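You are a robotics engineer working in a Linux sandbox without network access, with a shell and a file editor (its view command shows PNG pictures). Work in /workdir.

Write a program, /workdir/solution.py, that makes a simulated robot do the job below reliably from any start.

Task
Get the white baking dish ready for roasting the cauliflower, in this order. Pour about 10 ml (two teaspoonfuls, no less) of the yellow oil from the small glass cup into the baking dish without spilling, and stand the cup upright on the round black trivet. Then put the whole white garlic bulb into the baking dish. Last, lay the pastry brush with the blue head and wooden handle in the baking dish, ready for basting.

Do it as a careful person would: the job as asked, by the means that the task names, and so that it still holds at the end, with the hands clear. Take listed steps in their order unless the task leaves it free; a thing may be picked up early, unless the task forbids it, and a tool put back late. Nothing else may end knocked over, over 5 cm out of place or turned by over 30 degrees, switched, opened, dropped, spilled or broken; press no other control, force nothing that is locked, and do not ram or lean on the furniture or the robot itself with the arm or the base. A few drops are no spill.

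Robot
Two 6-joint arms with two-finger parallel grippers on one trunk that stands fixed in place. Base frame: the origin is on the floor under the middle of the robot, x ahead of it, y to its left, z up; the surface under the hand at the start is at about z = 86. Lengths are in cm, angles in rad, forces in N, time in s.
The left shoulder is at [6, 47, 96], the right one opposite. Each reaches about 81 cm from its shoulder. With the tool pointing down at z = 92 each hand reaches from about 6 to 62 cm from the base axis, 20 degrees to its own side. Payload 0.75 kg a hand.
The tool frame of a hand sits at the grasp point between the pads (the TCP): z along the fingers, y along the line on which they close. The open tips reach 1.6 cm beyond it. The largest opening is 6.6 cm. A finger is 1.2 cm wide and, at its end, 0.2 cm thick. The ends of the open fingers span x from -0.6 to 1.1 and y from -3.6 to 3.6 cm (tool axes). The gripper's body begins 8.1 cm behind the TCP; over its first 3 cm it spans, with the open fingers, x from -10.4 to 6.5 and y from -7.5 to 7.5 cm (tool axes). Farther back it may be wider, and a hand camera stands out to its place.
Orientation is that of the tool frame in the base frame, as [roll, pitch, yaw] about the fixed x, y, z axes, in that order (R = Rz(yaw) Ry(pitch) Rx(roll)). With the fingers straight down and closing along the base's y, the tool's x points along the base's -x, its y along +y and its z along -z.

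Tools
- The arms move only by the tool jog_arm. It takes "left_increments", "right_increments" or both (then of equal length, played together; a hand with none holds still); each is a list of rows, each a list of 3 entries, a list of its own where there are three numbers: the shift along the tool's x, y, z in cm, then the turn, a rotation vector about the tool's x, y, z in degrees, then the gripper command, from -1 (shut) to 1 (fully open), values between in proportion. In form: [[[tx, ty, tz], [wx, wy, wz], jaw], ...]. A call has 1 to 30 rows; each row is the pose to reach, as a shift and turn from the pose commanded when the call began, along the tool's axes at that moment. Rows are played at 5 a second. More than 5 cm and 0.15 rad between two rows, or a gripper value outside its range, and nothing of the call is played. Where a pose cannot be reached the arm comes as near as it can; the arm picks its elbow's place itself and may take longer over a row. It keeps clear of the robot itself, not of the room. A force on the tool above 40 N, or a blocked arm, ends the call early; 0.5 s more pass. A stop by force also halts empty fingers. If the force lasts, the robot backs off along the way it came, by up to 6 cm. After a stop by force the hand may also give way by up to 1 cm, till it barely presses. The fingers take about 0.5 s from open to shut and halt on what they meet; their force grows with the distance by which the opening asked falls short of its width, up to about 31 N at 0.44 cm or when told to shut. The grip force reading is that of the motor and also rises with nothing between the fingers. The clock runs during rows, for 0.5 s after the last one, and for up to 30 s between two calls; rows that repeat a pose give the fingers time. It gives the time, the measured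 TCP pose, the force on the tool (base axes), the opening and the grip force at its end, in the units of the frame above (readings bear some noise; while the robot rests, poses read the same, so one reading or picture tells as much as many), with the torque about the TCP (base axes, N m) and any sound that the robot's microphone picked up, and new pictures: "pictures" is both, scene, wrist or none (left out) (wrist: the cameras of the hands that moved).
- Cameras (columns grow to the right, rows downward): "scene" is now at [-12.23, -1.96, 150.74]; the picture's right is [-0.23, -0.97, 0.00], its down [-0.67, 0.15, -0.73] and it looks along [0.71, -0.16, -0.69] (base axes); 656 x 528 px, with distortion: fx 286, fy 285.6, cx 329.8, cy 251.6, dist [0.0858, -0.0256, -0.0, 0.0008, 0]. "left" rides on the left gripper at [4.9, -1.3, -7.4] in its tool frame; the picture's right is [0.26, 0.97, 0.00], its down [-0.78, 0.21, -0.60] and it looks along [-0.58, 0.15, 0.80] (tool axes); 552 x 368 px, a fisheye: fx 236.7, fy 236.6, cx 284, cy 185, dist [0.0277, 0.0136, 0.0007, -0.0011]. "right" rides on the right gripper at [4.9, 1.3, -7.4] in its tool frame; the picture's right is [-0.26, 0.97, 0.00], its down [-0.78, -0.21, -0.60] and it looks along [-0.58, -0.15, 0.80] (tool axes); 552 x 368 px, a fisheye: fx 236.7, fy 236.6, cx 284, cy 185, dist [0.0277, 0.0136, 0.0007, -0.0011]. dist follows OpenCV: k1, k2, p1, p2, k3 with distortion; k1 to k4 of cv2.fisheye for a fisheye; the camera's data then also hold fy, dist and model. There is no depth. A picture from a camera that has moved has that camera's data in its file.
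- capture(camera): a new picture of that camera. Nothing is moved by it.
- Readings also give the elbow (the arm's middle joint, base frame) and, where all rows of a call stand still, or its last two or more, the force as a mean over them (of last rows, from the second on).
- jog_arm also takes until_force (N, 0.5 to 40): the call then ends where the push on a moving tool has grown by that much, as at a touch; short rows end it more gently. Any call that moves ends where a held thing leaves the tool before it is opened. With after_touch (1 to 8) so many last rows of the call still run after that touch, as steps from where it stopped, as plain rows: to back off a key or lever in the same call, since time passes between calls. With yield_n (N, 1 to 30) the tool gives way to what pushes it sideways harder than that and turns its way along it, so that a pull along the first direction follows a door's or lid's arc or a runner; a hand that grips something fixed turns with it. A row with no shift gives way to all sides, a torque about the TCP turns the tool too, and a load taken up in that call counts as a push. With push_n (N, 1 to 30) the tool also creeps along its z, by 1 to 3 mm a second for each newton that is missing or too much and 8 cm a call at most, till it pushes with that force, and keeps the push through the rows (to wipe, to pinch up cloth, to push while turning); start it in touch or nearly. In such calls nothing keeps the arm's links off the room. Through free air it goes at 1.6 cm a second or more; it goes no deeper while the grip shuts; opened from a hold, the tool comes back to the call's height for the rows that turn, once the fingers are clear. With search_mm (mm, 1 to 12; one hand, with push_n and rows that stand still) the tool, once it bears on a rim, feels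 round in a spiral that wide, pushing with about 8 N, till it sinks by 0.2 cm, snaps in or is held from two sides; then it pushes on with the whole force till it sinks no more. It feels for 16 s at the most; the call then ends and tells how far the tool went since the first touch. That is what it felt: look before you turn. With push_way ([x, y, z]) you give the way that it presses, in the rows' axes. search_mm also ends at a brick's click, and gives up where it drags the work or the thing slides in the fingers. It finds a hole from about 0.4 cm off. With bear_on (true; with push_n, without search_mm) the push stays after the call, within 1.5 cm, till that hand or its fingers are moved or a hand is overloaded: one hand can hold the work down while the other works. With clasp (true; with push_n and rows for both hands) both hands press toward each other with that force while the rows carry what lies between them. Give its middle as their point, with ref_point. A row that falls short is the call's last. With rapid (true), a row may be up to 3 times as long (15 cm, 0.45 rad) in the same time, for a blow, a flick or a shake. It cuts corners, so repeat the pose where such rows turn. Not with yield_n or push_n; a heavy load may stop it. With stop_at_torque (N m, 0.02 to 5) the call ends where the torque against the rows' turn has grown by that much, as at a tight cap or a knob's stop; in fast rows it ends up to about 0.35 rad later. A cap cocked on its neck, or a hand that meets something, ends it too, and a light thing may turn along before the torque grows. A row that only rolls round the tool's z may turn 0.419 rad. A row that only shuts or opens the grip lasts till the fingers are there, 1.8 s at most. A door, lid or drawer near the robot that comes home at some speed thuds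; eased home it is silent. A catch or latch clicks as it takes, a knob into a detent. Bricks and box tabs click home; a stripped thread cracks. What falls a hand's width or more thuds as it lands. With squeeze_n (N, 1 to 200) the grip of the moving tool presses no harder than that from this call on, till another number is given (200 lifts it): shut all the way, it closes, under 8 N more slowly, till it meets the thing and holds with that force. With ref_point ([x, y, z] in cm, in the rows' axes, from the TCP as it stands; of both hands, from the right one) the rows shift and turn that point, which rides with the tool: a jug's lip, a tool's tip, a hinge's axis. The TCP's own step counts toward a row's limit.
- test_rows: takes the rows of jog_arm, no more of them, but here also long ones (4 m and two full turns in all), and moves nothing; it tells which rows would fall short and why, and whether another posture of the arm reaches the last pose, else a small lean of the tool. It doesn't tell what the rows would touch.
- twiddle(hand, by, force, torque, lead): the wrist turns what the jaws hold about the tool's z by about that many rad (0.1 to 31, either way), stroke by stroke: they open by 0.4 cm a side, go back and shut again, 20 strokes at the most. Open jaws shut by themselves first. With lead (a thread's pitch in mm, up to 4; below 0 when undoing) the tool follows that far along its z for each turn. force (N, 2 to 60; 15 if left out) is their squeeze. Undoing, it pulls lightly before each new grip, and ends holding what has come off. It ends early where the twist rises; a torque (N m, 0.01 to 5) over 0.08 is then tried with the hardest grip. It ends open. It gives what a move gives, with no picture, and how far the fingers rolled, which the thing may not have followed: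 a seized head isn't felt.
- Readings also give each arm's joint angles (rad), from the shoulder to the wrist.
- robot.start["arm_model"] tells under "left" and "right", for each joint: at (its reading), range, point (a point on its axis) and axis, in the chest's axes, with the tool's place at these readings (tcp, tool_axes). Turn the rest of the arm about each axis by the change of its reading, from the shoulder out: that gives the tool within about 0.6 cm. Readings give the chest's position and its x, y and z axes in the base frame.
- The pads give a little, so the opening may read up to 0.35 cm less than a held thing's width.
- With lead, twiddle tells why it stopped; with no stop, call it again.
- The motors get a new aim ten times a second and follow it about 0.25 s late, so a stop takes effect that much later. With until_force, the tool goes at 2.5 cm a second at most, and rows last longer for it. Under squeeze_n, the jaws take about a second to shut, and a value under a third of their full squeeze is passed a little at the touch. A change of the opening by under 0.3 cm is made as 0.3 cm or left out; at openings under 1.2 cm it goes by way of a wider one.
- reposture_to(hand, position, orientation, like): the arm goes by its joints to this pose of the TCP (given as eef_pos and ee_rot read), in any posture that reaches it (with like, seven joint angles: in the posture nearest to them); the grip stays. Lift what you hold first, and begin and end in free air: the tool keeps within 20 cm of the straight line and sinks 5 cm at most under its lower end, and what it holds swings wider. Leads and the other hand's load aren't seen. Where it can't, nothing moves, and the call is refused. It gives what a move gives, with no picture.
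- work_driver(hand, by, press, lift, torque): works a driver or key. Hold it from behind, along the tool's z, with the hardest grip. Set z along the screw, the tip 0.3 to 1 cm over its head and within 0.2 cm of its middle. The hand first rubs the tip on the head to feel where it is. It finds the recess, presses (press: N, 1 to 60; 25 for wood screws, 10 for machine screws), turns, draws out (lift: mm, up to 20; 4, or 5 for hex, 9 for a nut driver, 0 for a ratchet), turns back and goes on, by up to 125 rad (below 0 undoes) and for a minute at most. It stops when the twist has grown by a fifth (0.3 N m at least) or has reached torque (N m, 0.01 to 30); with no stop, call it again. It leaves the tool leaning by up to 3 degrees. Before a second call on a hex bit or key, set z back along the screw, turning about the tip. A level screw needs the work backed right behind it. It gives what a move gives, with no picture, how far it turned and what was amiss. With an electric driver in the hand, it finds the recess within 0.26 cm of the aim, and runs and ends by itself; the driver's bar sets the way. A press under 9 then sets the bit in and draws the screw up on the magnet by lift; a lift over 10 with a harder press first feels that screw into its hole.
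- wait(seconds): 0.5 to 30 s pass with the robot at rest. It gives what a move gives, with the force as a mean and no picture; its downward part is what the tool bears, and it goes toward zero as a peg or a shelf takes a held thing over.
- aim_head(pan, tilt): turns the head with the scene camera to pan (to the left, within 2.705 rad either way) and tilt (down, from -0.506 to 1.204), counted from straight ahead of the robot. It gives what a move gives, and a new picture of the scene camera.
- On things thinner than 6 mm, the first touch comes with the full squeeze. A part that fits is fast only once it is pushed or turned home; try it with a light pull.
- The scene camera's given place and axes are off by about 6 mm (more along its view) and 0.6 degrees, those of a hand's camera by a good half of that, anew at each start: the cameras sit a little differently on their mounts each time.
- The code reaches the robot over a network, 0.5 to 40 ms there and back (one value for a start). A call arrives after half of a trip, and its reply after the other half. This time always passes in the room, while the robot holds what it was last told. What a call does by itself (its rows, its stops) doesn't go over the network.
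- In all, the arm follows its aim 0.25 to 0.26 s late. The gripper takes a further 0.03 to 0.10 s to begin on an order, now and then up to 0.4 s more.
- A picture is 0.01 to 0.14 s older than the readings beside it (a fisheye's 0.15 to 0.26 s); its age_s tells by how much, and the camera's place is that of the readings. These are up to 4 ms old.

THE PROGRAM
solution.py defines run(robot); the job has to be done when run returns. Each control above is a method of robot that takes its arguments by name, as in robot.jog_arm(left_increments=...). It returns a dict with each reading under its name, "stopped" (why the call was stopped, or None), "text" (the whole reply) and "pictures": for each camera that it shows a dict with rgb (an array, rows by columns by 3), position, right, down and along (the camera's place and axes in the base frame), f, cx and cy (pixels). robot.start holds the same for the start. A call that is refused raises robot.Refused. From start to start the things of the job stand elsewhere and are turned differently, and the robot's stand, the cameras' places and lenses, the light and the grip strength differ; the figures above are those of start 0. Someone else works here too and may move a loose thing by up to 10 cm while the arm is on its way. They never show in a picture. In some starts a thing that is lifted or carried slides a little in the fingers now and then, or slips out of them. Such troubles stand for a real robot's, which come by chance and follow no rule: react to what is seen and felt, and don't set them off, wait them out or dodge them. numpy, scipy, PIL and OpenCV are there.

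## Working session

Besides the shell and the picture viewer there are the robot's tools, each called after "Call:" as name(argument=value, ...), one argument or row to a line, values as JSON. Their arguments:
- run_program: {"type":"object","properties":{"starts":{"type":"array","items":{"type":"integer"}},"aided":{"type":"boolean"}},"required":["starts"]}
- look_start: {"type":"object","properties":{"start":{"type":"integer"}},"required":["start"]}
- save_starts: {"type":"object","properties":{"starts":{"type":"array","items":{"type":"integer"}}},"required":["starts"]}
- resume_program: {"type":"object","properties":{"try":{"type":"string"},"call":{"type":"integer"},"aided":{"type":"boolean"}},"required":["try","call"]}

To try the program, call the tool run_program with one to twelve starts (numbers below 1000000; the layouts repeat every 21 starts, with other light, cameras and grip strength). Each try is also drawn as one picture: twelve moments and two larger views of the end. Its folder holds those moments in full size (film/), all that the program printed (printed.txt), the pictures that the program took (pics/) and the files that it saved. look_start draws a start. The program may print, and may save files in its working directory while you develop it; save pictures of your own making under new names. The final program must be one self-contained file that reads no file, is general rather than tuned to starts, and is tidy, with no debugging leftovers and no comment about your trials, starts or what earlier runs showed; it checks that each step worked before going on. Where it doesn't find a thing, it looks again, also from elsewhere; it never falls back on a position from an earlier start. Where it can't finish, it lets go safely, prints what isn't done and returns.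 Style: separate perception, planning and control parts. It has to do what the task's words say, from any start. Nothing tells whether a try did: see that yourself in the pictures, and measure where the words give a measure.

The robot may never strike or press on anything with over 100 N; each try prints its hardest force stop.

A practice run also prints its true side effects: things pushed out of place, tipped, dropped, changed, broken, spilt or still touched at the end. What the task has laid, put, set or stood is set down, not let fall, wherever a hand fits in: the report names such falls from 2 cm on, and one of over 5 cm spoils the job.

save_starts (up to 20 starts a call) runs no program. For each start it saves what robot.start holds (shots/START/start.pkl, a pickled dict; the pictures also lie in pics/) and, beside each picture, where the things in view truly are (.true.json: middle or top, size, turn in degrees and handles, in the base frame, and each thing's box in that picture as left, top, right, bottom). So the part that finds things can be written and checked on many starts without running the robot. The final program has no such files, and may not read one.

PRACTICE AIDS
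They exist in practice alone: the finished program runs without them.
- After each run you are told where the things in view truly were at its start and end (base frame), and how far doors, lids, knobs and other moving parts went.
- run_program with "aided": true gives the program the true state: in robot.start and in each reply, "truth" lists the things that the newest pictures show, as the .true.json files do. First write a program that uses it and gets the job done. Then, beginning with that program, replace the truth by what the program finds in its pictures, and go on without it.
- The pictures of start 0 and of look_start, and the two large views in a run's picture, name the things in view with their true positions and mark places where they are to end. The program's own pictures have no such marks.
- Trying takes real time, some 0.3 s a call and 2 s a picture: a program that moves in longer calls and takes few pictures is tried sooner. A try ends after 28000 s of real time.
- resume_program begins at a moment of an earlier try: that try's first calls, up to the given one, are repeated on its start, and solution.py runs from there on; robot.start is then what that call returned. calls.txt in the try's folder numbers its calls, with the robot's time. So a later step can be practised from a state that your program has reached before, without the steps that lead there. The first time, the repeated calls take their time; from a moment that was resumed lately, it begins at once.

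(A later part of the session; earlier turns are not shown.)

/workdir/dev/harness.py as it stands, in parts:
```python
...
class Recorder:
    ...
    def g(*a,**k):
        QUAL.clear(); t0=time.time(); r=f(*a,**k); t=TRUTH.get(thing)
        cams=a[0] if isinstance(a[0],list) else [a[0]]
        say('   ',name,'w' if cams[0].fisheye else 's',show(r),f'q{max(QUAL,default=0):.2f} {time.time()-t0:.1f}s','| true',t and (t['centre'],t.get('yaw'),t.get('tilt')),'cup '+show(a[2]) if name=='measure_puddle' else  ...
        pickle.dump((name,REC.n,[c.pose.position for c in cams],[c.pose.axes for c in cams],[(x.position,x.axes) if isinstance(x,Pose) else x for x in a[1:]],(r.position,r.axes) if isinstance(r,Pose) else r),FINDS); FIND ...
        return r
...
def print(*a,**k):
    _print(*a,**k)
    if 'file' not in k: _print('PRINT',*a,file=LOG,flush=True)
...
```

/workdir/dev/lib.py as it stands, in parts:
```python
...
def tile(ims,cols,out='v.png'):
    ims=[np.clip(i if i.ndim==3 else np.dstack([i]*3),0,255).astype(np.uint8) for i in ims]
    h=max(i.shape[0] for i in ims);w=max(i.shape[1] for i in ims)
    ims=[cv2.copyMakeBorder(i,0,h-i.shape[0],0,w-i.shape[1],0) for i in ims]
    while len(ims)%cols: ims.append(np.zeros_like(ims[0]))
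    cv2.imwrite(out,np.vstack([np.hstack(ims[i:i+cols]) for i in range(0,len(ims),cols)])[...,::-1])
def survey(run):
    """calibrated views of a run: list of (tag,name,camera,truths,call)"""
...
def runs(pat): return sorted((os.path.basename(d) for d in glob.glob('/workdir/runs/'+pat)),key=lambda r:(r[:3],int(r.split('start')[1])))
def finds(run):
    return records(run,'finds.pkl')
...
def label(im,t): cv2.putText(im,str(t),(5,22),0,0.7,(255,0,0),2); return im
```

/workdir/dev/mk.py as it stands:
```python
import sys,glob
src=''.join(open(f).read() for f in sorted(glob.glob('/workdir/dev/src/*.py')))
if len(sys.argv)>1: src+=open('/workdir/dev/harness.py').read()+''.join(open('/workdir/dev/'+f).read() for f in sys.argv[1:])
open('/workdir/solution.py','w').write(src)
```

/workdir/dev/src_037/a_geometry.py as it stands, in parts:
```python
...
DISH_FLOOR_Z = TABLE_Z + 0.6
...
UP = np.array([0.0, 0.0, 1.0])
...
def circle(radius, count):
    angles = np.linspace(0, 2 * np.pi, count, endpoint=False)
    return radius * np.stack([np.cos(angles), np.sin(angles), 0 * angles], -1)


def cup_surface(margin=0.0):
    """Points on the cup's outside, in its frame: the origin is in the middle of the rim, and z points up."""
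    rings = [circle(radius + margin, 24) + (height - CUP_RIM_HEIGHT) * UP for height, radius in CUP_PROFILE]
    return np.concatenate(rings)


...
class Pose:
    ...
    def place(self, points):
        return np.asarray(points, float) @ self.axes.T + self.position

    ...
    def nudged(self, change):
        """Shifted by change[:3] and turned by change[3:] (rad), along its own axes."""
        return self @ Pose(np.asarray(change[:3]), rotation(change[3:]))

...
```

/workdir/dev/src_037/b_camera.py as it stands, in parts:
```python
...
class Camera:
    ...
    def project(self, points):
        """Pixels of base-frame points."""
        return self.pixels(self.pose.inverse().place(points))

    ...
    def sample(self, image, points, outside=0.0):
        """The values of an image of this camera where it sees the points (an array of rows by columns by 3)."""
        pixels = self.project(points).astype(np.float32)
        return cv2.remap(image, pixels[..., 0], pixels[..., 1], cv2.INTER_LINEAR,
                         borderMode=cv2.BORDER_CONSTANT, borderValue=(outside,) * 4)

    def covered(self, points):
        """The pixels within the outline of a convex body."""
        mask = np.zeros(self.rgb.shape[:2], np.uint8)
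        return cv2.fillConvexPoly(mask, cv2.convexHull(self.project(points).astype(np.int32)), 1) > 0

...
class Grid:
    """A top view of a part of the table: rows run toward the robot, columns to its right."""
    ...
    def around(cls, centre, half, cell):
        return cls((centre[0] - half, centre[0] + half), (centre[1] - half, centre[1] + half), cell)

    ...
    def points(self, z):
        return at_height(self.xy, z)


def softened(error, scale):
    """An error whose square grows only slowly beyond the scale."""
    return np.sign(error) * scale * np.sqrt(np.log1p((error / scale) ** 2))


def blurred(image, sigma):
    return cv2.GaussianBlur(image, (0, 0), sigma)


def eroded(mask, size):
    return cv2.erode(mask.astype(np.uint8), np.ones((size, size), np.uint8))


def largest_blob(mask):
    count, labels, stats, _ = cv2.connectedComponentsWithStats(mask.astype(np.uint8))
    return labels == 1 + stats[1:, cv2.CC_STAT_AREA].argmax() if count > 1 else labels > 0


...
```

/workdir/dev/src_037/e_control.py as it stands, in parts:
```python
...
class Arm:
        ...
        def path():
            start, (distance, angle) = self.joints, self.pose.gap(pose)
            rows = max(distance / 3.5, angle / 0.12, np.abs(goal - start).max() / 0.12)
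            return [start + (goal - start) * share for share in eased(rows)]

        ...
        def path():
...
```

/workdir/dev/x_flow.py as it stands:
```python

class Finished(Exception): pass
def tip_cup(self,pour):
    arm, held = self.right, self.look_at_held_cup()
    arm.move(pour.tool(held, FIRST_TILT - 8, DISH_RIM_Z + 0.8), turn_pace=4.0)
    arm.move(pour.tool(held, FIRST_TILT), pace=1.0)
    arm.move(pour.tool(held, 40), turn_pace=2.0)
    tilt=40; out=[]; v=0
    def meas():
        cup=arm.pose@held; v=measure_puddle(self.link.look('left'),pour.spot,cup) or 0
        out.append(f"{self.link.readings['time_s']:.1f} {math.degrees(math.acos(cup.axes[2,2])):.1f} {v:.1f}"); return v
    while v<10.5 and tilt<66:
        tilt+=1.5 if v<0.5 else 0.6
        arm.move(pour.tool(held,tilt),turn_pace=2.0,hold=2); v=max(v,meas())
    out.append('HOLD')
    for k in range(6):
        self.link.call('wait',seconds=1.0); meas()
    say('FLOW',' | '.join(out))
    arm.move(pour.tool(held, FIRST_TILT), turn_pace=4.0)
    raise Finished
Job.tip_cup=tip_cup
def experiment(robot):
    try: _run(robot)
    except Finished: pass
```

```bash
cd /workdir/dev; python - <<'E'
s=open('x_flow.py').read()
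s=s.replace("while v<10.5 and tilt<66:","while tilt<62:").replace("hold=2)","hold=2 if v<0.5 else 22)").replace("range(6)","range(1)")
open('x_flow2.py','w').write(s)
E
python mk.py x_flow2.py; cat x_spill.py | head -40
```

```text
def empty_on_table(job):
    arm=job.right; held=job.look_at_held_cup(); K=arm.kinematics
    opts=[]
    for x,y,off,tw in product((44,50),(-32,-38),range(-30,61,15),(0,20,40)):
        d=lying_at([x,y],0); opts.append((abs(off-15)/90+tw/120,Pour(d,(0,0),bearing(d.position-K.shoulder)+off,tw)))
    Z=TABLE_Z+7.5
    p=cheapest(opts,lambda p:strain(K,[arm.pose]+[p.tool(held,t,Z) for t in (0,25,50,75,100)],arm.joints),'table')
    arm.move(p.tool(held,0,Z),pace=2.0)
    for t in (25,50,75,100): arm.move(p.tool(held,t,Z),turn_pace=2.0)
    job.link.call('wait',seconds=10); job.link.look('right')
    for t in (75,50,25,0): arm.move(p.tool(held,t,Z),turn_pace=4.0)
    job.link.look('right'); job.scene()
def experiment(robot):
    job=Job(robot)
    job.persist(job.calibrate)
    job.persist(job.pour_oil if POUR_FIRST else job.take_cup)
    empty_on_table(job)
```

Call:
run_program(
  starts=[2005,2011],
  aided=true,
)

```text
start 2005: the program ran to its end; ended at 276 s after 124 calls; force stops 0; side effects: oil cup is still touched; picture: runs/041_start2005/film.png
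truly, at the start (base frame, cm): glass oil cup middle [68.8, -24.1, 88.2], turned 179.0 degrees; baking dish middle [34.5, 4.5, 88.7], turned -2.0 degrees; trivet middle [42.1, -39.1, 86.9], turned 171.0 degrees; garlic bulb middle [30.7, -15.1, 88.6], turned -101.0 degrees; pastry brush middle [40.2, 30.0, 86.6], turned 159.0 degrees; salt dish middle [59.0, 1.0, 87.2], turned -91.0 degrees; teaspoon middle [57.5, -58.0, 86.7], turned -86.0 degrees; pepper dish middle [58.8, -9.8, 87.2], turned -90.0 degrees
truly, at the end (base frame, cm): glass oil cup middle [34.3, 2.5, 91.6], turned -145.0 degrees; baking dish middle [34.5, 4.5, 88.7], turned -2.0 degrees; trivet middle [42.1, -39.1, 86.9], turned 171.0 degrees; garlic bulb middle [30.7, -15.1, 88.6], turned -101.0 degrees; pastry brush middle [40.2, 30.0, 86.6], turned 159.0 degrees; salt dish middle [59.0, 1.0, 87.2], turned -91.0 degrees; pepper dish middle [58.8, -9.8, 87.2], turned -90.0 degrees; cauliflower middle [77.6, 20.4, 91.2], turned -90.0 degrees; seasoning dish middle [58.2, -21.9, 87.2], turned -91.0 degrees; parmesan bowl middle [79.0, 5.6, 88.2], turned -90.0 degrees; butter bowl middle [78.0, -6.9, 88.1], turned -90.0 degrees; hot plate dial middle [59.4, 55.5, 89.2], turned to -0.0 degrees (shut 0.0, open -240.0)
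truly, parts that move: hot plate dial turns from 0 (shut) to -240 (open) degrees: -0 at the start, -0 to -0 on the way, -0 at the end

start 2011: the program ran to its end; ended at 264 s after 120 calls; force stops 0; side effects: oil cup is still touched; picture: runs/041_start2011/film.png
truly, at the start (base frame, cm): glass oil cup middle [69.1, -18.2, 88.2], turned -83.0 degrees; baking dish middle [37.0, 3.0, 88.7], turned -83.0 degrees; trivet middle [31.5, -34.7, 86.9], turned -12.0 degrees; garlic bulb middle [32.3, -18.6, 88.6], turned -110.0 degrees; pastry brush middle [35.1, 34.5, 86.6], turned 74.0 degrees; seasoning dish middle [58.2, -16.9, 87.2], turned -91.0 degrees; pepper dish middle [58.8, -4.8, 87.2], turned -90.0 degrees; salt dish middle [59.0, 6.0, 87.2], turned -91.0 degrees
truly, at the end (base frame, cm): glass oil cup middle [35.6, 9.1, 91.8], turned -56.0 degrees; baking dish middle [37.0, 3.0, 88.7], turned -83.0 degrees; trivet middle [31.5, -34.7, 86.9], turned -12.0 degrees; garlic bulb middle [32.3, -18.6, 88.6], turned -110.0 degrees; pastry brush middle [35.1, 34.5, 86.6], turned 74.0 degrees; salt dish middle [59.0, 6.0, 87.2], turned -91.0 degrees; pepper dish middle [58.8, -4.8, 87.2], turned -90.0 degrees; seasoning dish middle [58.2, -16.9, 87.2], turned -91.0 degrees; cauliflower middle [77.6, 25.4, 91.2], turned -90.0 degrees; parmesan bowl middle [79.0, 10.6, 88.2], turned -90.0 degrees
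truly, parts that move: hot plate dial turns from 0 (shut) to -240 (open) degrees: -0 at the start, -0 to -0 on the way, -0 at the end
```

```bash
cd /workdir/runs; grep -h FLOW 041_*/log.txt | sed -E 's/[0-9]{3}\.[0-9] //g'; cd ../dev; cat > t9.py <<'E'
from lib import *
ims=[]
for run in sys.argv[1:]:
    S={v[4]:v for v in survey(run)}; F=[f for f in finds(run) if f[0]=='measure_puddle']
    spot=F[0][4][0]; g=Grid.around(spot,7.5,0.1)
    for f in F[6:30]:
        c=S[f[1]][2]; im=np.ascontiguousarray(c.sample(c.rgb,g.points(DISH_FLOOR_Z+0.1)).clip(0,255).astype(np.uint8))
        tilt=math.degrees(math.acos(f[4][1][1][2,2])); cv2.putText(im,f'{tilt:.1f}:{f[5] or 0:.1f}',(3,14),0,0.5,(255,0,0),1); ims.append(im)
tile(ims,8)
E
python t9.py 041_start2005 041_start2011
```

```text
FLOW 41.2 0.0 | 43.0 0.2 | 44.6 0.4 | 46.0 1.3 | 46.4 2.8 | 47.3 5.6 | 47.6 6.5 | 48.2 7.8 | 49.0 7.7 | 49.5 7.9 | 50.2 7.6 | 51.1 11.2 | 51.3 10.8 | 52.2 11.4 | 52.5 10.5 | 53.4 13.8 | 53.6 13.8 | 54.5 13.7 | 54.8 13.4 | 55.5 13.2 | 56.3 14.0 | 56.6 14.1 | 57.4 14.1 | 58.1 16.1 | 58.5 16.4 | 58.9 16.4 | 59.7 17.6 | 60.6 17.6 | 60.8 17.7 | 61.5 17.5 | 62.2 17.7 | HOLD | 62.3 18.5
FLOW 41.6 0.0 | 43.1 0.0 | 44.2 0.0 | 45.6 0.3 | 47.8 1.6 | 48.0 5.4 | 48.7 7.0 | 49.2 5.2 | 49.8 5.4 | 50.4 5.8 | 51.1 6.9 | 51.8 7.2 | 52.3 7.5 | 53.0 5.6 | 53.3 6.3 | 54.1 7.0 | 54.8 8.9 | 55.1 8.9 | 55.6 9.6 | 56.9 10.3 | 57.2 10.2 | 57.5 11.5 | 58.4 12.2 | 58.9 13.0 | 59.6 13.2 | 59.8 12.2 | 60.9 14.3 | 61.4 14.7 | 62.1 15.7 | 62.5 16.9 | HOLD | 62.5 15.9
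```

View /workdir/dev/v.png

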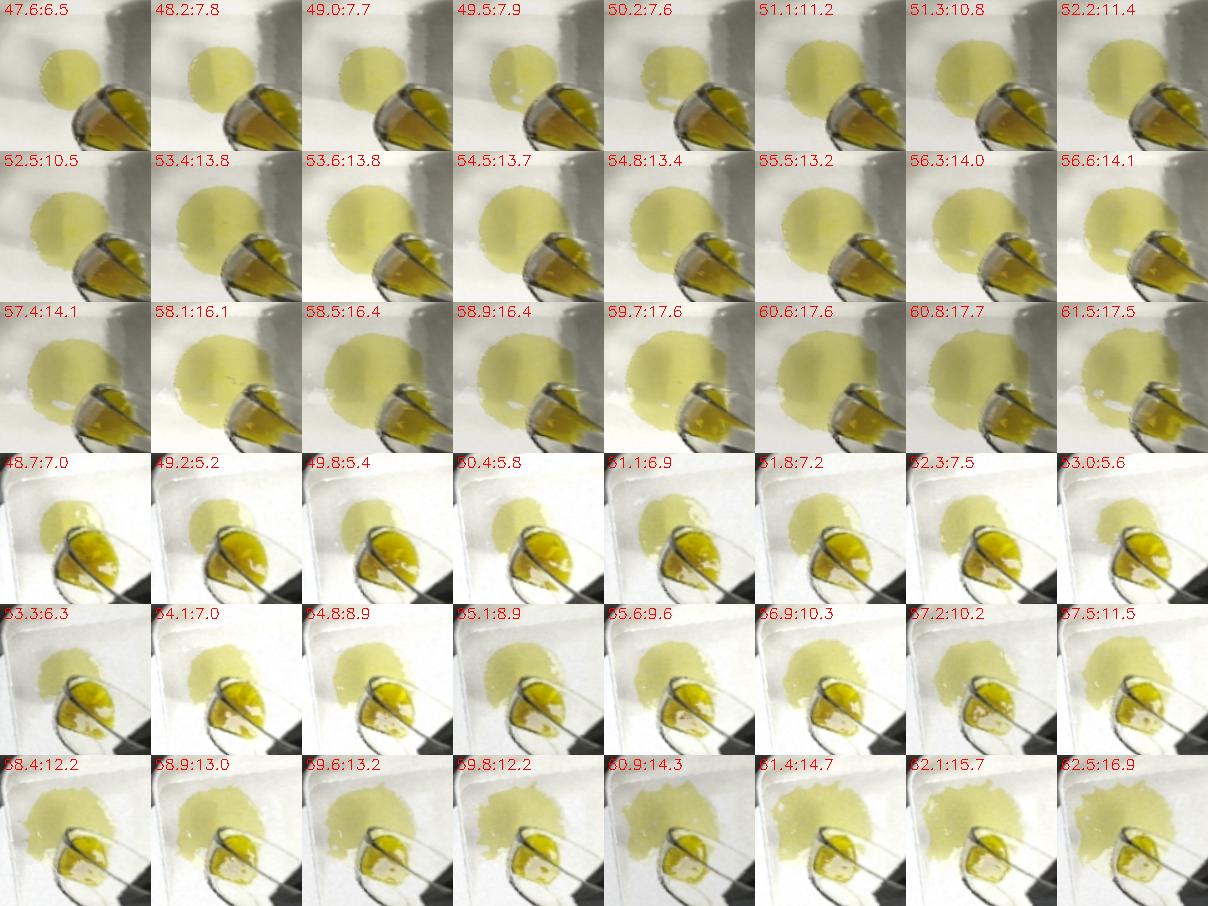

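```bash
cd /workdir/dev; ls; cat > t10.py <<'E'
from lib import *
ims=[]
for run in sys.argv[1:]:
    S={v[4]:v for v in survey(run)}; F=finds(run)
    H=[f for f in F if f[0]=='find_held_cup']; P=[f for f in F if f[0]=='measure_puddle']
    a=[f for f in H if f[1]<P[0][1]][-1][1]; b=P[-1][1]; c=P[2][1]; d=P[-4][1]
    for n in (a,b,P[14][1]):
        im=S[n][2].rgb[0:260,60:490].astype(np.uint8).copy(); ims.append(label(im,f'{run[9:]} {n}'))
tile(ims,3)
E
python t10.py 039_start2005 039_start2002 039_start2012
```

```text
a29.py
a33.py
area.npy
ba.py
ba2.txt
ba6.txt
ba_005_start0.pkl
ba_005_start2.pkl
ba_005_start6.pkl
base.py
base2.py
cal0.py
cam.py
cupv.py
dm.py
e1.py
e2.py
e3.py
e4.py
e5.py
e6.py
e6h.py
e7.py
ed.py
fake.py
fitm.py
g1.py
g2.py
g3.py
g4.py
g5.py
harness.py
hc.py
hc2.py
hc3.py
hc4.py
held.py
held2.py
hr.py
kin.py
lay.py
lev.py
lib.py
list.py
m0.png
m1.png
marg.py
mk.py
mont.py
p1.py
pud.py
pud2.py
pud3.py
pud4.py
pud5.py
pud6.py
pud7.py
pud8.py
pud9.py
reg.py
reg2.py
res.py
src
src_027
src_037
t.py
t1.py
t2.py
t3.py
t4.py
t5.py
t6.py
t7.py
t8.py
t9.py
tf.py
tp.py
tp2.py
tv.py
tv2.py
tv3.py
tv4.py
tv5.py
tv6.py
v.png
v1.py
v2.png
v2.py
v3.py
x_f0.py
x_f1.py
x_flow.py
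x_flow2.py
x_none.py
x_p1.py
x_plan.py
x_pour.py
x_spill.py
x_state.py
x_survey.py
```

View /workdir/dev/v.png

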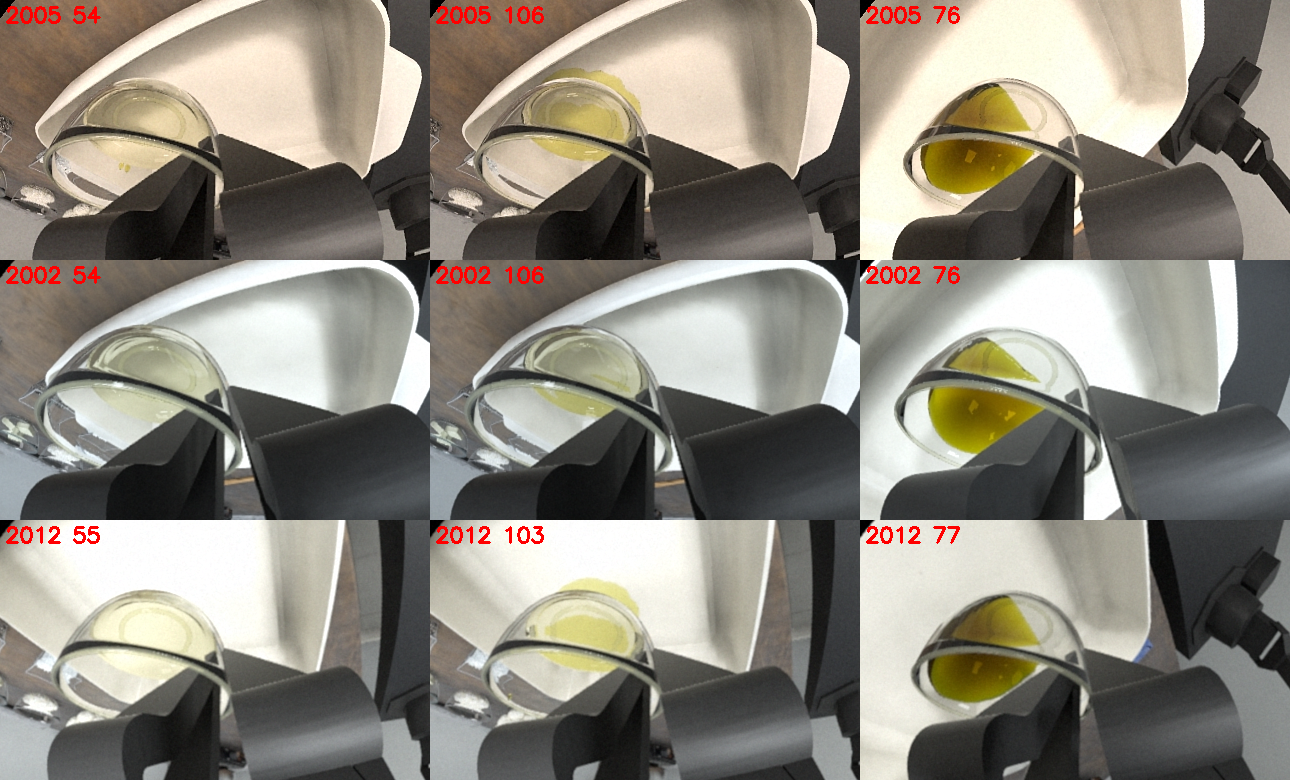

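```bash
cd /workdir/dev; head -c 1500 lev.py; echo ----; head -c 700 cupv.py; echo; ls ../runs | grep -E '^03[1-5]' | tr '\n' ' '; cat ../runs/03[45]*/printed.txt | tr '\n' ' '
```

```text
from pud2 import *
run='025_start15'; R=records(run); F={f[1] for f in finds(run)}; last={**st}; ims=[]
for n,name,tag,kw,rep in R:
    last={**last,**rep}
    if name=='capture' and kw['camera']=='left' and n not in F:
        v=viewof(last,'left'); c=v[1]; c.pose=cal.true_pose(*v)
        t=[truth(r[4],'glass oil cup') for r in R if r[0]==n+1][0]; ce=np.array(t['centre'])
        d=ce-c.pose.position; print(n,ce,d,np.linalg.norm(d)); d[2]=0; d/=np.linalg.norm(d); s=np.cross(d,UP)
        u=np.arange(-5,5,.0125); z=np.arange(3.2,-3.2,-.0125)
        P=ce+u[None,:,None]*s+z[:,None,None]*UP
        px=c.project(P).astype(np.float32); im=cv2.remap(c.rgb,px[...,0],px[...,1],cv2.INTER_CUBIC); im=np.clip(im,0,255).astype(np.uint8).copy()
        for k in np.arange(-3,3.1,.5):
            y=int((3.2-k)/.0125); cv2.line(im,(0,y),(30,y),(255,0,0),1); cv2.line(im,(395,y),(405,y),(255,0,0),1); cv2.line(im,(770,y),(800,y),(255,0,0),1); cv2.putText(im,'%.1f'%k,(32,y+4),0,.45,(255,0,0),1)
        for k in range(-4,5): x=int((k+5)/.0125); cv2.line(im,(x,495),(x,512),(255,0,0),1)
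        ims.append(im)
tile(ims,2)
----
from lib import *
def model(wall,base,prof=CUP_PROFILE):
    g=np.arange(-4,4,.05)+.025; z=np.arange(base,4.4,.04)+.02
    r=np.interp(z,*prof.T)-wall*np.hypot(1,np.gradient(np.interp(z,*prof.T),z)); 
    half=np.sqrt(np.maximum(r[:,None]**2-g[None]**2,0)); w=2*half*.05*.04
    def V(t,men=0):
        t=math.radians(t); h=g[None]*math.sin(t)+z[:,None]*math.cos(t); lip=-(4-wall)*math.sin(t)+4.4*math.cos(t)+men
        return w[h<lip].sum()
    return V
if __name__=='__main__':
    D=np.load('area.npy')[1:14]; 
    for wall in (.15,.25,.35):
      for base in (.3,.5,.8):
        for men in (0,.1,.2,.3):
            V=model(wall,base); v=np.array([V(t-0.8,men) for t,a in D]); A=np.c_[np.ones(le
031_start63 032_start65 032_start67 032_start70 032_start72 032_start73 033_start63 033_start65 033_start67 033_start70 033_start72 033_start73 034_start63 034_start65 034_start67 034_start70 034_start72 034_start73 035_start63 035_start65 035_start67 035_start70 035_start72 035_start73 Poured about 11.7 ml. Poured about 12.0 ml. Poured about 10.8 ml. Poured about 10.8 ml. Poured about 11.3 ml. Poured about 12.9 ml. Poured about 12.1 ml. Poured about 13.2 ml. Poured about 11.9 ml. Poured about 12.9 ml. Poured about 11.1 ml. Poured about 12.6 ml. 
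```

```bash
cd /workdir/dev; cat > sil.py <<'E'
"""oil left in the cup, from its silhouette in the right camera"""
from lib import *
from scipy.spatial import ConvexHull
from scipy.interpolate import PchipInterpolator
HS=np.array([0,0.25,0.7,1.5,2.6,4.1])  # above the inner floor
def shape(p):
    depth=p[0]; h=np.r_[0,0.06,0.13,0.25,0.45,0.7,1.1,1.5,2,2.6,3.3,4.1,4.6]; r=PchipInterpolator(HS,p[1:])(h)
    return circle(1,48)[None]*r[:,None,None]+((h-depth)[:,None]*UP)[:,None]
def body(S,cup,level):
    P=cup.place(S); d=P[...,2]-level; out=[P[d<0]]
    for A,B,a,b in ((P[:-1],P[1:],d[:-1],d[1:]),(P,np.roll(P,1,1),d,np.roll(d,1,1))):
        m=a*b<0; t=(a[m]/(a[m]-b[m]))[:,None]; out.append(A[m]+t*(B[m]-A[m]))
    return np.concatenate(out)
def volume(S,cup,level): return ConvexHull(body(S,cup,level)).volume
def outline(c,cup):
    y=c.yellow; reg=c.covered(cup.place(cup_surface(0.5))); m=largest_blob(cv2.morphologyEx(((y>0.62)&reg&~c.black).astype(np.uint8),cv2.MORPH_CLOSE,np.ones((15,15),np.uint8)))
    blue=c.rgb[...,2]/ (c.rgb[...,:2].mean(2)+1)
    big=cv2.resize(1-blue,None,fx=3,fy=3,interpolation=cv2.INTER_CUBIC); M=cv2.resize(m.astype(np.uint8),None,fx=3,fy=3,interpolation=0)
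    M=cv2.dilate(M,np.ones((13,13),np.uint8))&(blurred(big,1.5)>0.58)
    cs=[x[:,0] for x in cv2.findContours(M.astype(np.uint8),cv2.RETR_EXTERNAL,cv2.CHAIN_APPROX_NONE)[0] if len(x)>100]
    if not cs: return np.zeros((0,2))
    P=np.concatenate(cs); H=cv2.convexHull(P); near=np.array([cv2.pointPolygonTest(H,(float(a),float(b)),True)<3 for a,b in P[::6]]); P=(P[::6][near]+0.5)/3-0.5
    dark=eroded(blurred(c.rgb.max(2),1)>75,7)==0
    return P[~dark[P[:,1].astype(int),P[:,0].astype(int)]]
def dist(c,S,cup,level,P):
    E=ConvexHull(c.project(body(S,cup,level))).equations; return (P@E[:,:2].T+E[:,2]).max(1)
def load(run):
    S={v[4]:v for v in survey(run)}; out=[]
    F=[f for f in finds(run) if f[0]=='measure_puddle']
    for k in range(0,len(F),3):
        f=F[k+2]; c=S[f[1]][2]; cup=Pose(*f[4][1]); tilt=math.degrees(math.acos(cup.axes[2,2]))
        if tilt<20: break
        P=outline(c,cup); c.rgb=c.rgb.astype(np.uint8); c.__dict__.pop('yellow',0); c.__dict__.pop('black',0)
        out.append((c,cup,tilt,P,[x[5] for x in F[k:k+3]]))
    return out
P0=np.array([4.0,2.1,2.45,2.85,3.3,3.6,3.78])
def level0(S,cup,V):
    lo,hi=cup.position[2]-4.6,cup.position[2]-1
    for _ in range(14):
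        m=(lo+hi)/2
        try: v=volume(S,cup,m)
        except Exception: v=0
        lo,hi=(m,hi) if v<V else (lo,m)
    return m
def fit(D,p=P0,free=False):
    n=len(D); S=shape(p)
    x0=np.r_[np.zeros(5),p,[level0(S,d[1],min(25,25-(d[2]-45)*1.3))-d[1].position[2] for d in D]]
    def parts(x):
        S=shape(x[5:12] if free else p); return S,[d[1].nudged(np.r_[x[:5],0]) for d in D]
    def res(x):
        S,C=parts(x); r=[softened(dist(d[0],S,cup,cup.position[2]+l,d[3]),1.0) for d,cup,l in zip(D,C,x[12:])]
        return np.concatenate(r+[x[:3]/0.15,x[3:5]/0.03,(x[5:12]-p)/(0.1 if free else 1)])
    f=least_squares(res,x0,x_scale=np.r_[[.1]*3,.02,.02,[.1]*7,[.05]*n],diff_step=None,max_nfev=25); x=f.x; S,C=parts(x)
    return x,[volume(S,cup,cup.position[2]+l) for cup,l in zip(C,x[12:])],np.sqrt((f.fun**2).mean()),S,C
if __name__=='__main__':
    ims=[]
    for run in sys.argv[1:]:
        D=load(run); x,V,rms,S,C=fit(D,free=True); print(run,'rms %.2f'%rms,x[:3],np.degrees(x[3:5]),x[5:12]); print('  ',' | '.join(f'{d[2]:.0f}:{v:.1f}({d[4][0] or 0:.1f})' for d,v in zip(D,V)))
        for k in (0,4,len(D)-1):
            c=D[k][0]; im=cv2.resize(c.rgb,None,fx=2,fy=2); Q=c.project(body(S,C[k],C[k].position[2]+x[12+k])); cv2.polylines(im,[cv2.convexHull(((Q+.25)*2).astype(np.int32))],True,(255,0,0),1)
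            for u in D[k][3]: cv2.circle(im,tuple(((u+.25)*2).astype(int).tolist()),1,(0,0,255),-1)
            m=(Q.mean(0)*2).astype(int); ims.append(im[max(m[1]-150,0):m[1]+150,max(m[0]-170,0):m[0]+170])
    tile(ims,3)
E
time python sil.py 039_start2005 039_start2002 039_start2012
```

```text
039_start2005 rms 0.72 [ 0.01 -0.11  0.01] [-0.01 -0.06] [4.   2.21 2.62 2.96 3.31 3.56 3.71]
   28:23.1(0.0) | 31:24.1(0.0) | 34:24.5(0.0) | 37:23.9(0.0) | 40:25.4(0.0) | 43:24.6(0.0) | 46:21.3(3.5) | 49:21.0(6.1) | 51:17.2(8.7) | 53:15.6(10.6) | 54:12.5(13.7)
039_start2002 rms 1.44 [ 0.29 -0.26  0.78] [-2.36 16.72] [3.64 2.82 2.53 2.99 3.26 3.42 3.4 ]
   28:5.9(0.0) | 31:5.9(0.0) | 34:6.5(0.0) | 37:6.6(0.0) | 40:7.6(0.0) | 43:7.7(0.0) | 46:8.3(0.0) | 49:8.6(1.6) | 52:7.3(4.5) | 55:5.3(8.8) | 56:4.4(11.0)
039_start2012 rms 0.77 [0.06 0.06 0.03] [-1.55 -0.81] [3.99 2.24 2.39 3.   3.34 3.59 3.77]
   28:22.2(0.0) | 31:23.6(0.0) | 34:23.5(0.0) | 37:24.6(0.0) | 40:24.5(0.0) | 43:22.7(0.2) | 46:21.3(0.5) | 49:19.0(7.2) | 51:15.3(10.5) | 52:14.4(5.0)
real	0m8.605s
user	0m12.514s
sys	0m0.524s
```

View /workdir/dev/v.png

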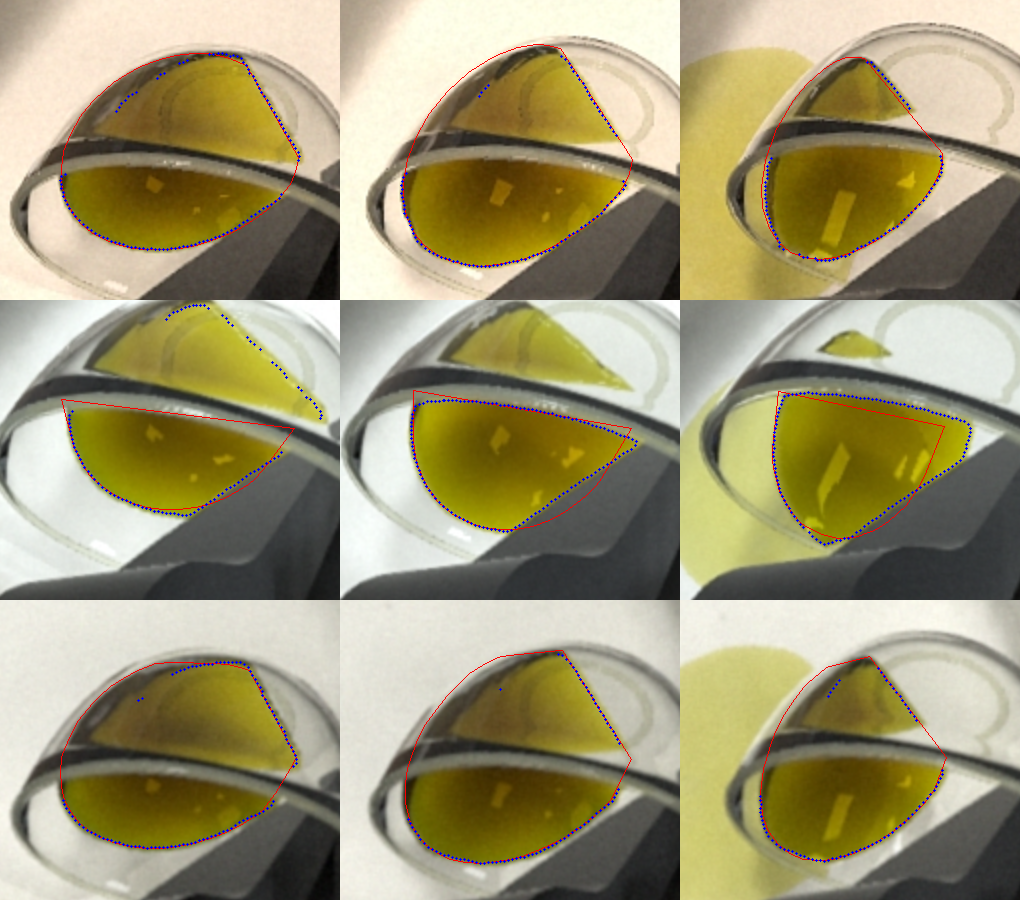

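```bash
cd /workdir/dev; cat > sil2.py <<'E'
from sil import *
def load(run):
    S={v[4]:v for v in survey(run)}; out=[]
    F=[f for f in finds(run) if f[0]=='measure_puddle']
    for k in range(0,len(F),3):
        f=F[k+2]; c=S[f[1]][2]; cup=Pose(*f[4][1]); tilt=math.degrees(math.acos(cup.axes[2,2]))
        if tilt<20: break
        c.Y=c.yellow; c.G=blurred(c.rgb[...,:2].mean(2),0.7); c.B=blurred(c.rgb[...,2],0.7); c.rgb=c.rgb.astype(np.uint8)
        out.append([c,cup,tilt,None,[x[5] for x in F[k:k+3]]])
    return out
def edge_points(c,S,cup,level,reach):
    Q=c.project(body(S,cup,level)); H=Q[ConvexHull(Q).vertices]; H=np.r_[H,H[:1]]; s=np.r_[0,np.cumsum(np.linalg.norm(np.diff(H,axis=0),axis=1))]
    t=np.linspace(0,s[-1],120,endpoint=False); P=np.stack([np.interp(t,s,H[:,k]) for k in (0,1)],1); T=np.roll(P,-1,0)-np.roll(P,1,0); T/=np.linalg.norm(T,axis=1,keepdims=True); N=np.c_[T[:,1],-T[:,0]]
    o=np.arange(-reach-3,reach+3.01,0.25); X=(P[:,None]+N[:,None]*o[:,None]).astype(np.float32)
    Y,G,B=(cv2.remap(i,X[...,0],X[...,1],cv2.INTER_LINEAR) for i in (c.Y,c.G,c.B)); white=np.percentile(c.G[c.covered(cup.place(cup_surface(1.5)))],80)
    ok=(Y[:,:-24]>0.5)&(Y[:,:-24]-Y[:,24:]>0.3)&(G[:,24:]>0.68*white)&(G[:,18:-6]>0.6*white)
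    st=(B[:,16:-8]-B[:,8:-16])*ok; i=st.argmax(1); good=st.max(1)>0.12*white
    return (P+N*o[i+12][:,None])[good]
def fit(D,p=P0,free=False):
    n=len(D); S=shape(p); x=np.r_[np.zeros(5),p,[level0(S,d[1],min(25,25-(d[2]-45)*1.3))-d[1].position[2] for d in D]]
    def parts(x):
        S=shape(x[5:12]); return S,[d[1].nudged(np.r_[x[:5],0]) for d in D]
    def prior(x): return np.r_[x[:3]/0.1,x[3:5]/0.02,(x[5:12]-p)/0.05]
    def res(x):
        S,C=parts(x); return [dist(d[0],S,cup,cup.position[2]+l,d[3]) for d,cup,l in zip(D,C,x[12:])]
    for it,reach in enumerate((14,10,6,4,3,3)):
        S,C=parts(x)
        for d,cup,l in zip(D,C,x[12:]): d[3]=edge_points(d[0],S,cup,cup.position[2]+l,reach)
        R=res(x); r=np.concatenate(R); J=np.zeros((len(r),len(x))); own=np.concatenate([[k]*len(a) for k,a in enumerate(R)]).astype(int)
        for j in range(12 if free else 5):
            e=np.zeros(len(x)); e[j]=0.004 if j in(3,4) else 0.02; J[:,j]=(np.concatenate(res(x+e))-r)/e[j]
        e=np.zeros(len(x)); e[12:]=0.02; J[np.arange(len(r)),12+own]=(np.concatenate(res(x+e))-r)/0.02
        JP=np.zeros((12,len(x))); JP[:,:12]=np.diag(1/np.r_[[.1]*3,.02,.02,[.05]*7]); dx=np.zeros(len(x))
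        for _ in range(8):
            w=1/np.sqrt(1+((r+J@dx)/(reach/5))**2)*0.5
            dx=np.linalg.lstsq(np.r_[J*w[:,None],JP,0.3*np.eye(len(x))],-np.r_[r*w,prior(x),np.zeros(len(x))],rcond=None)[0]
        x=x+dx
    S,C=parts(x)
    return x,np.array([volume(S,cup,cup.position[2]+l) for cup,l in zip(C,x[12:])]),np.median(np.abs(np.concatenate(res(x)))),S,C
P1=np.load('p1.npy') if os.path.exists('p1.npy') else np.array([4.0,2.2,2.5,2.95,3.32,3.58,3.75])
def one(a):
    run,free=a; D=load(run)
    if not D: return None
    x,V,rms,S,C=fit(D,P1,free); return run,x,V,rms,[d[2] for d in D],[d[4] for d in D],open(f'/workdir/runs/{run}/printed.txt').read().split()[2:3]
if __name__=='__main__':
    from multiprocessing import Pool
    free=sys.argv[1]=='free'
    with Pool(2) as p: A=[a for a in p.map(one,[(r,free) for x in sys.argv[2:] for r in runs(x)]) if a]
    for run,x,V,rms,T,M,pr in A:
        V0=V[1:5].mean(); print(run[:3],run[9:],'%.2f'%rms,'V0 %.1f'%V0,(V[:5]-V0).round(1),'|',' '.join(f'{t:.0f}:{V0-v:.1f}({m[0] or 0:.1f})' for t,v,m in list(zip(T,V,M))[-5:]),'said',*pr)
    pickle.dump(A,open('sil.pkl','wb'))
    if free: p=np.median([a[1][5:12] for a in A],0); print(p); np.save('p1.npy',p)
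E
export OMP_NUM_THREADS=1; rm -f p1.npy; python sil2.py free '039_*' | tail -1;  python sil2.py free '039_*' | tail -1; time python sil2.py fixed '035_*' '039_*'
```

```text
[4.   2.2  2.53 2.95 3.33 3.6  3.73]
[3.99 2.2  2.55 2.96 3.34 3.6  3.73]
035 63 0.49 V0 23.2 [-1.  -1.6  0.4  0.8  0.5] | 43:-1.1(0.2) 46:0.3(1.0) 49:6.1(6.8) 51:7.7(9.2) 52:11.3(12.1) said 12.1
035 65 0.53 V0 22.0 [-0.5 -1.3  1.3  0.5 -0.5] | 46:0.4(0.6) 49:5.2(5.2) 52:7.6(7.6) 54:9.1(9.7) 55:10.0(11.9) said 13.2
035 67 0.50 V0 18.3 [ 1.5 -0.1 -0.6  0.6  0.2] | 46:-0.4(0.3) 49:4.0(2.9) 52:7.5(6.5) 55:8.5(8.2) 56:11.5(11.6) said 11.9
035 70 0.62 V0 18.8 [ 0.3 -0.  -0.   0.1 -0. ] | 52:4.4(3.9) 55:6.1(5.0) 58:8.6(9.0) 59:11.4(11.0) 60:11.7(12.9) said 12.9
035 72 0.73 V0 28.3 [-1.8 -0.   0.2 -0.5  0.3] | 40:-0.3(0.0) 43:0.9(0.5) 46:3.7(3.1) 49:7.4(7.2) 51:10.9(11.1) said 11.1
035 73 0.56 V0 26.0 [-0.   1.3 -0.6 -0.7 -0.1] | 43:1.2(0.6) 46:3.9(3.5) 49:8.3(8.6) 50:9.6(10.9) 51:11.9(12.6) said 12.6
039 2001 0.54 V0 18.1 [ 0.4  0.3 -0.  -0.4  0.1] | 52:4.3(0.3) 55:7.1(7.2) 57:8.1(7.9) 58:10.6(10.7) 60:11.6(11.7) said 11.7
039 2002 0.52 V0 20.6 [-0.8 -0.5 -0.5  0.2  0.8] | 46:0.0(0.0) 49:1.7(1.6) 52:4.7(4.5) 55:9.0(8.8) 56:10.3(11.0) said 11.0
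039 2003 0.54 V0 25.7 [-0.8 -0.6 -0.2  0.5  0.2] | 43:0.1(0.3) 46:3.0(2.9) 49:7.9(8.0) 51:9.7(10.3) 51:11.7(12.9) said 12.9
039 2004 0.51 V0 24.9 [-0.8 -0.   0.2  0.2 -0.4] | 43:0.2(0.6) 46:2.4(2.9) 49:7.2(7.7) 51:9.4(10.2) 52:11.7(12.3) said 12.3
039 2005 0.51 V0 25.3 [-1.2 -0.4  0.  -0.3  0.7] | 46:3.5(3.5) 49:3.8(6.1) 51:8.1(8.7) 53:9.4(10.6) 54:12.8(13.7) said 13.7
039 2006 0.54 V0 22.0 [-0.6 -0.1 -0.   0.9 -0.8] | 46:1.2(0.4) 49:5.2(4.1) 52:7.7(7.9) 54:10.9(10.4) 54:11.7(11.4) said 11.4
039 2007 0.49 V0 24.5 [-1.  -0.8 -0.5  0.4  0.8] | 40:-0.8(0.0) 43:0.2(0.0) 46:4.6(0.2) 49:6.6(6.3) 51:10.1(11.5) said 11.5
039 2008 0.53 V0 22.4 [-1.6 -0.6  0.   1.  -0.5] | 43:0.4(0.0) 46:2.1(1.6) 49:4.2(4.6) 52:7.8(7.0) 55:11.5(12.2) said 12.2
039 2010 0.56 V0 25.7 [-1.1 -0.5  0.2  0.6 -0.3] | 40:0.3(0.0) 43:0.4(0.0) 46:2.3(1.5) 49:6.3(5.7) 52:10.8(11.2) said 12.0
039 2011 0.55 V0 23.4 [-1.4 -0.7  0.7 -0.9  0.8] | 46:3.1(1.0) 49:4.8(3.2) 52:9.1(9.2) 53:10.3(10.7) 54:11.3(10.4) said 11.5
039 2012 0.54 V0 26.2 [-1.9 -0.1 -0.7  0.5  0.3] | 43:1.8(0.2) 46:3.6(0.5) 49:5.4(7.2) 51:9.5(10.5) 52:10.6(5.0) said 11.0
real	0m7.790s
user	0m11.455s
sys	0m1.943s
```

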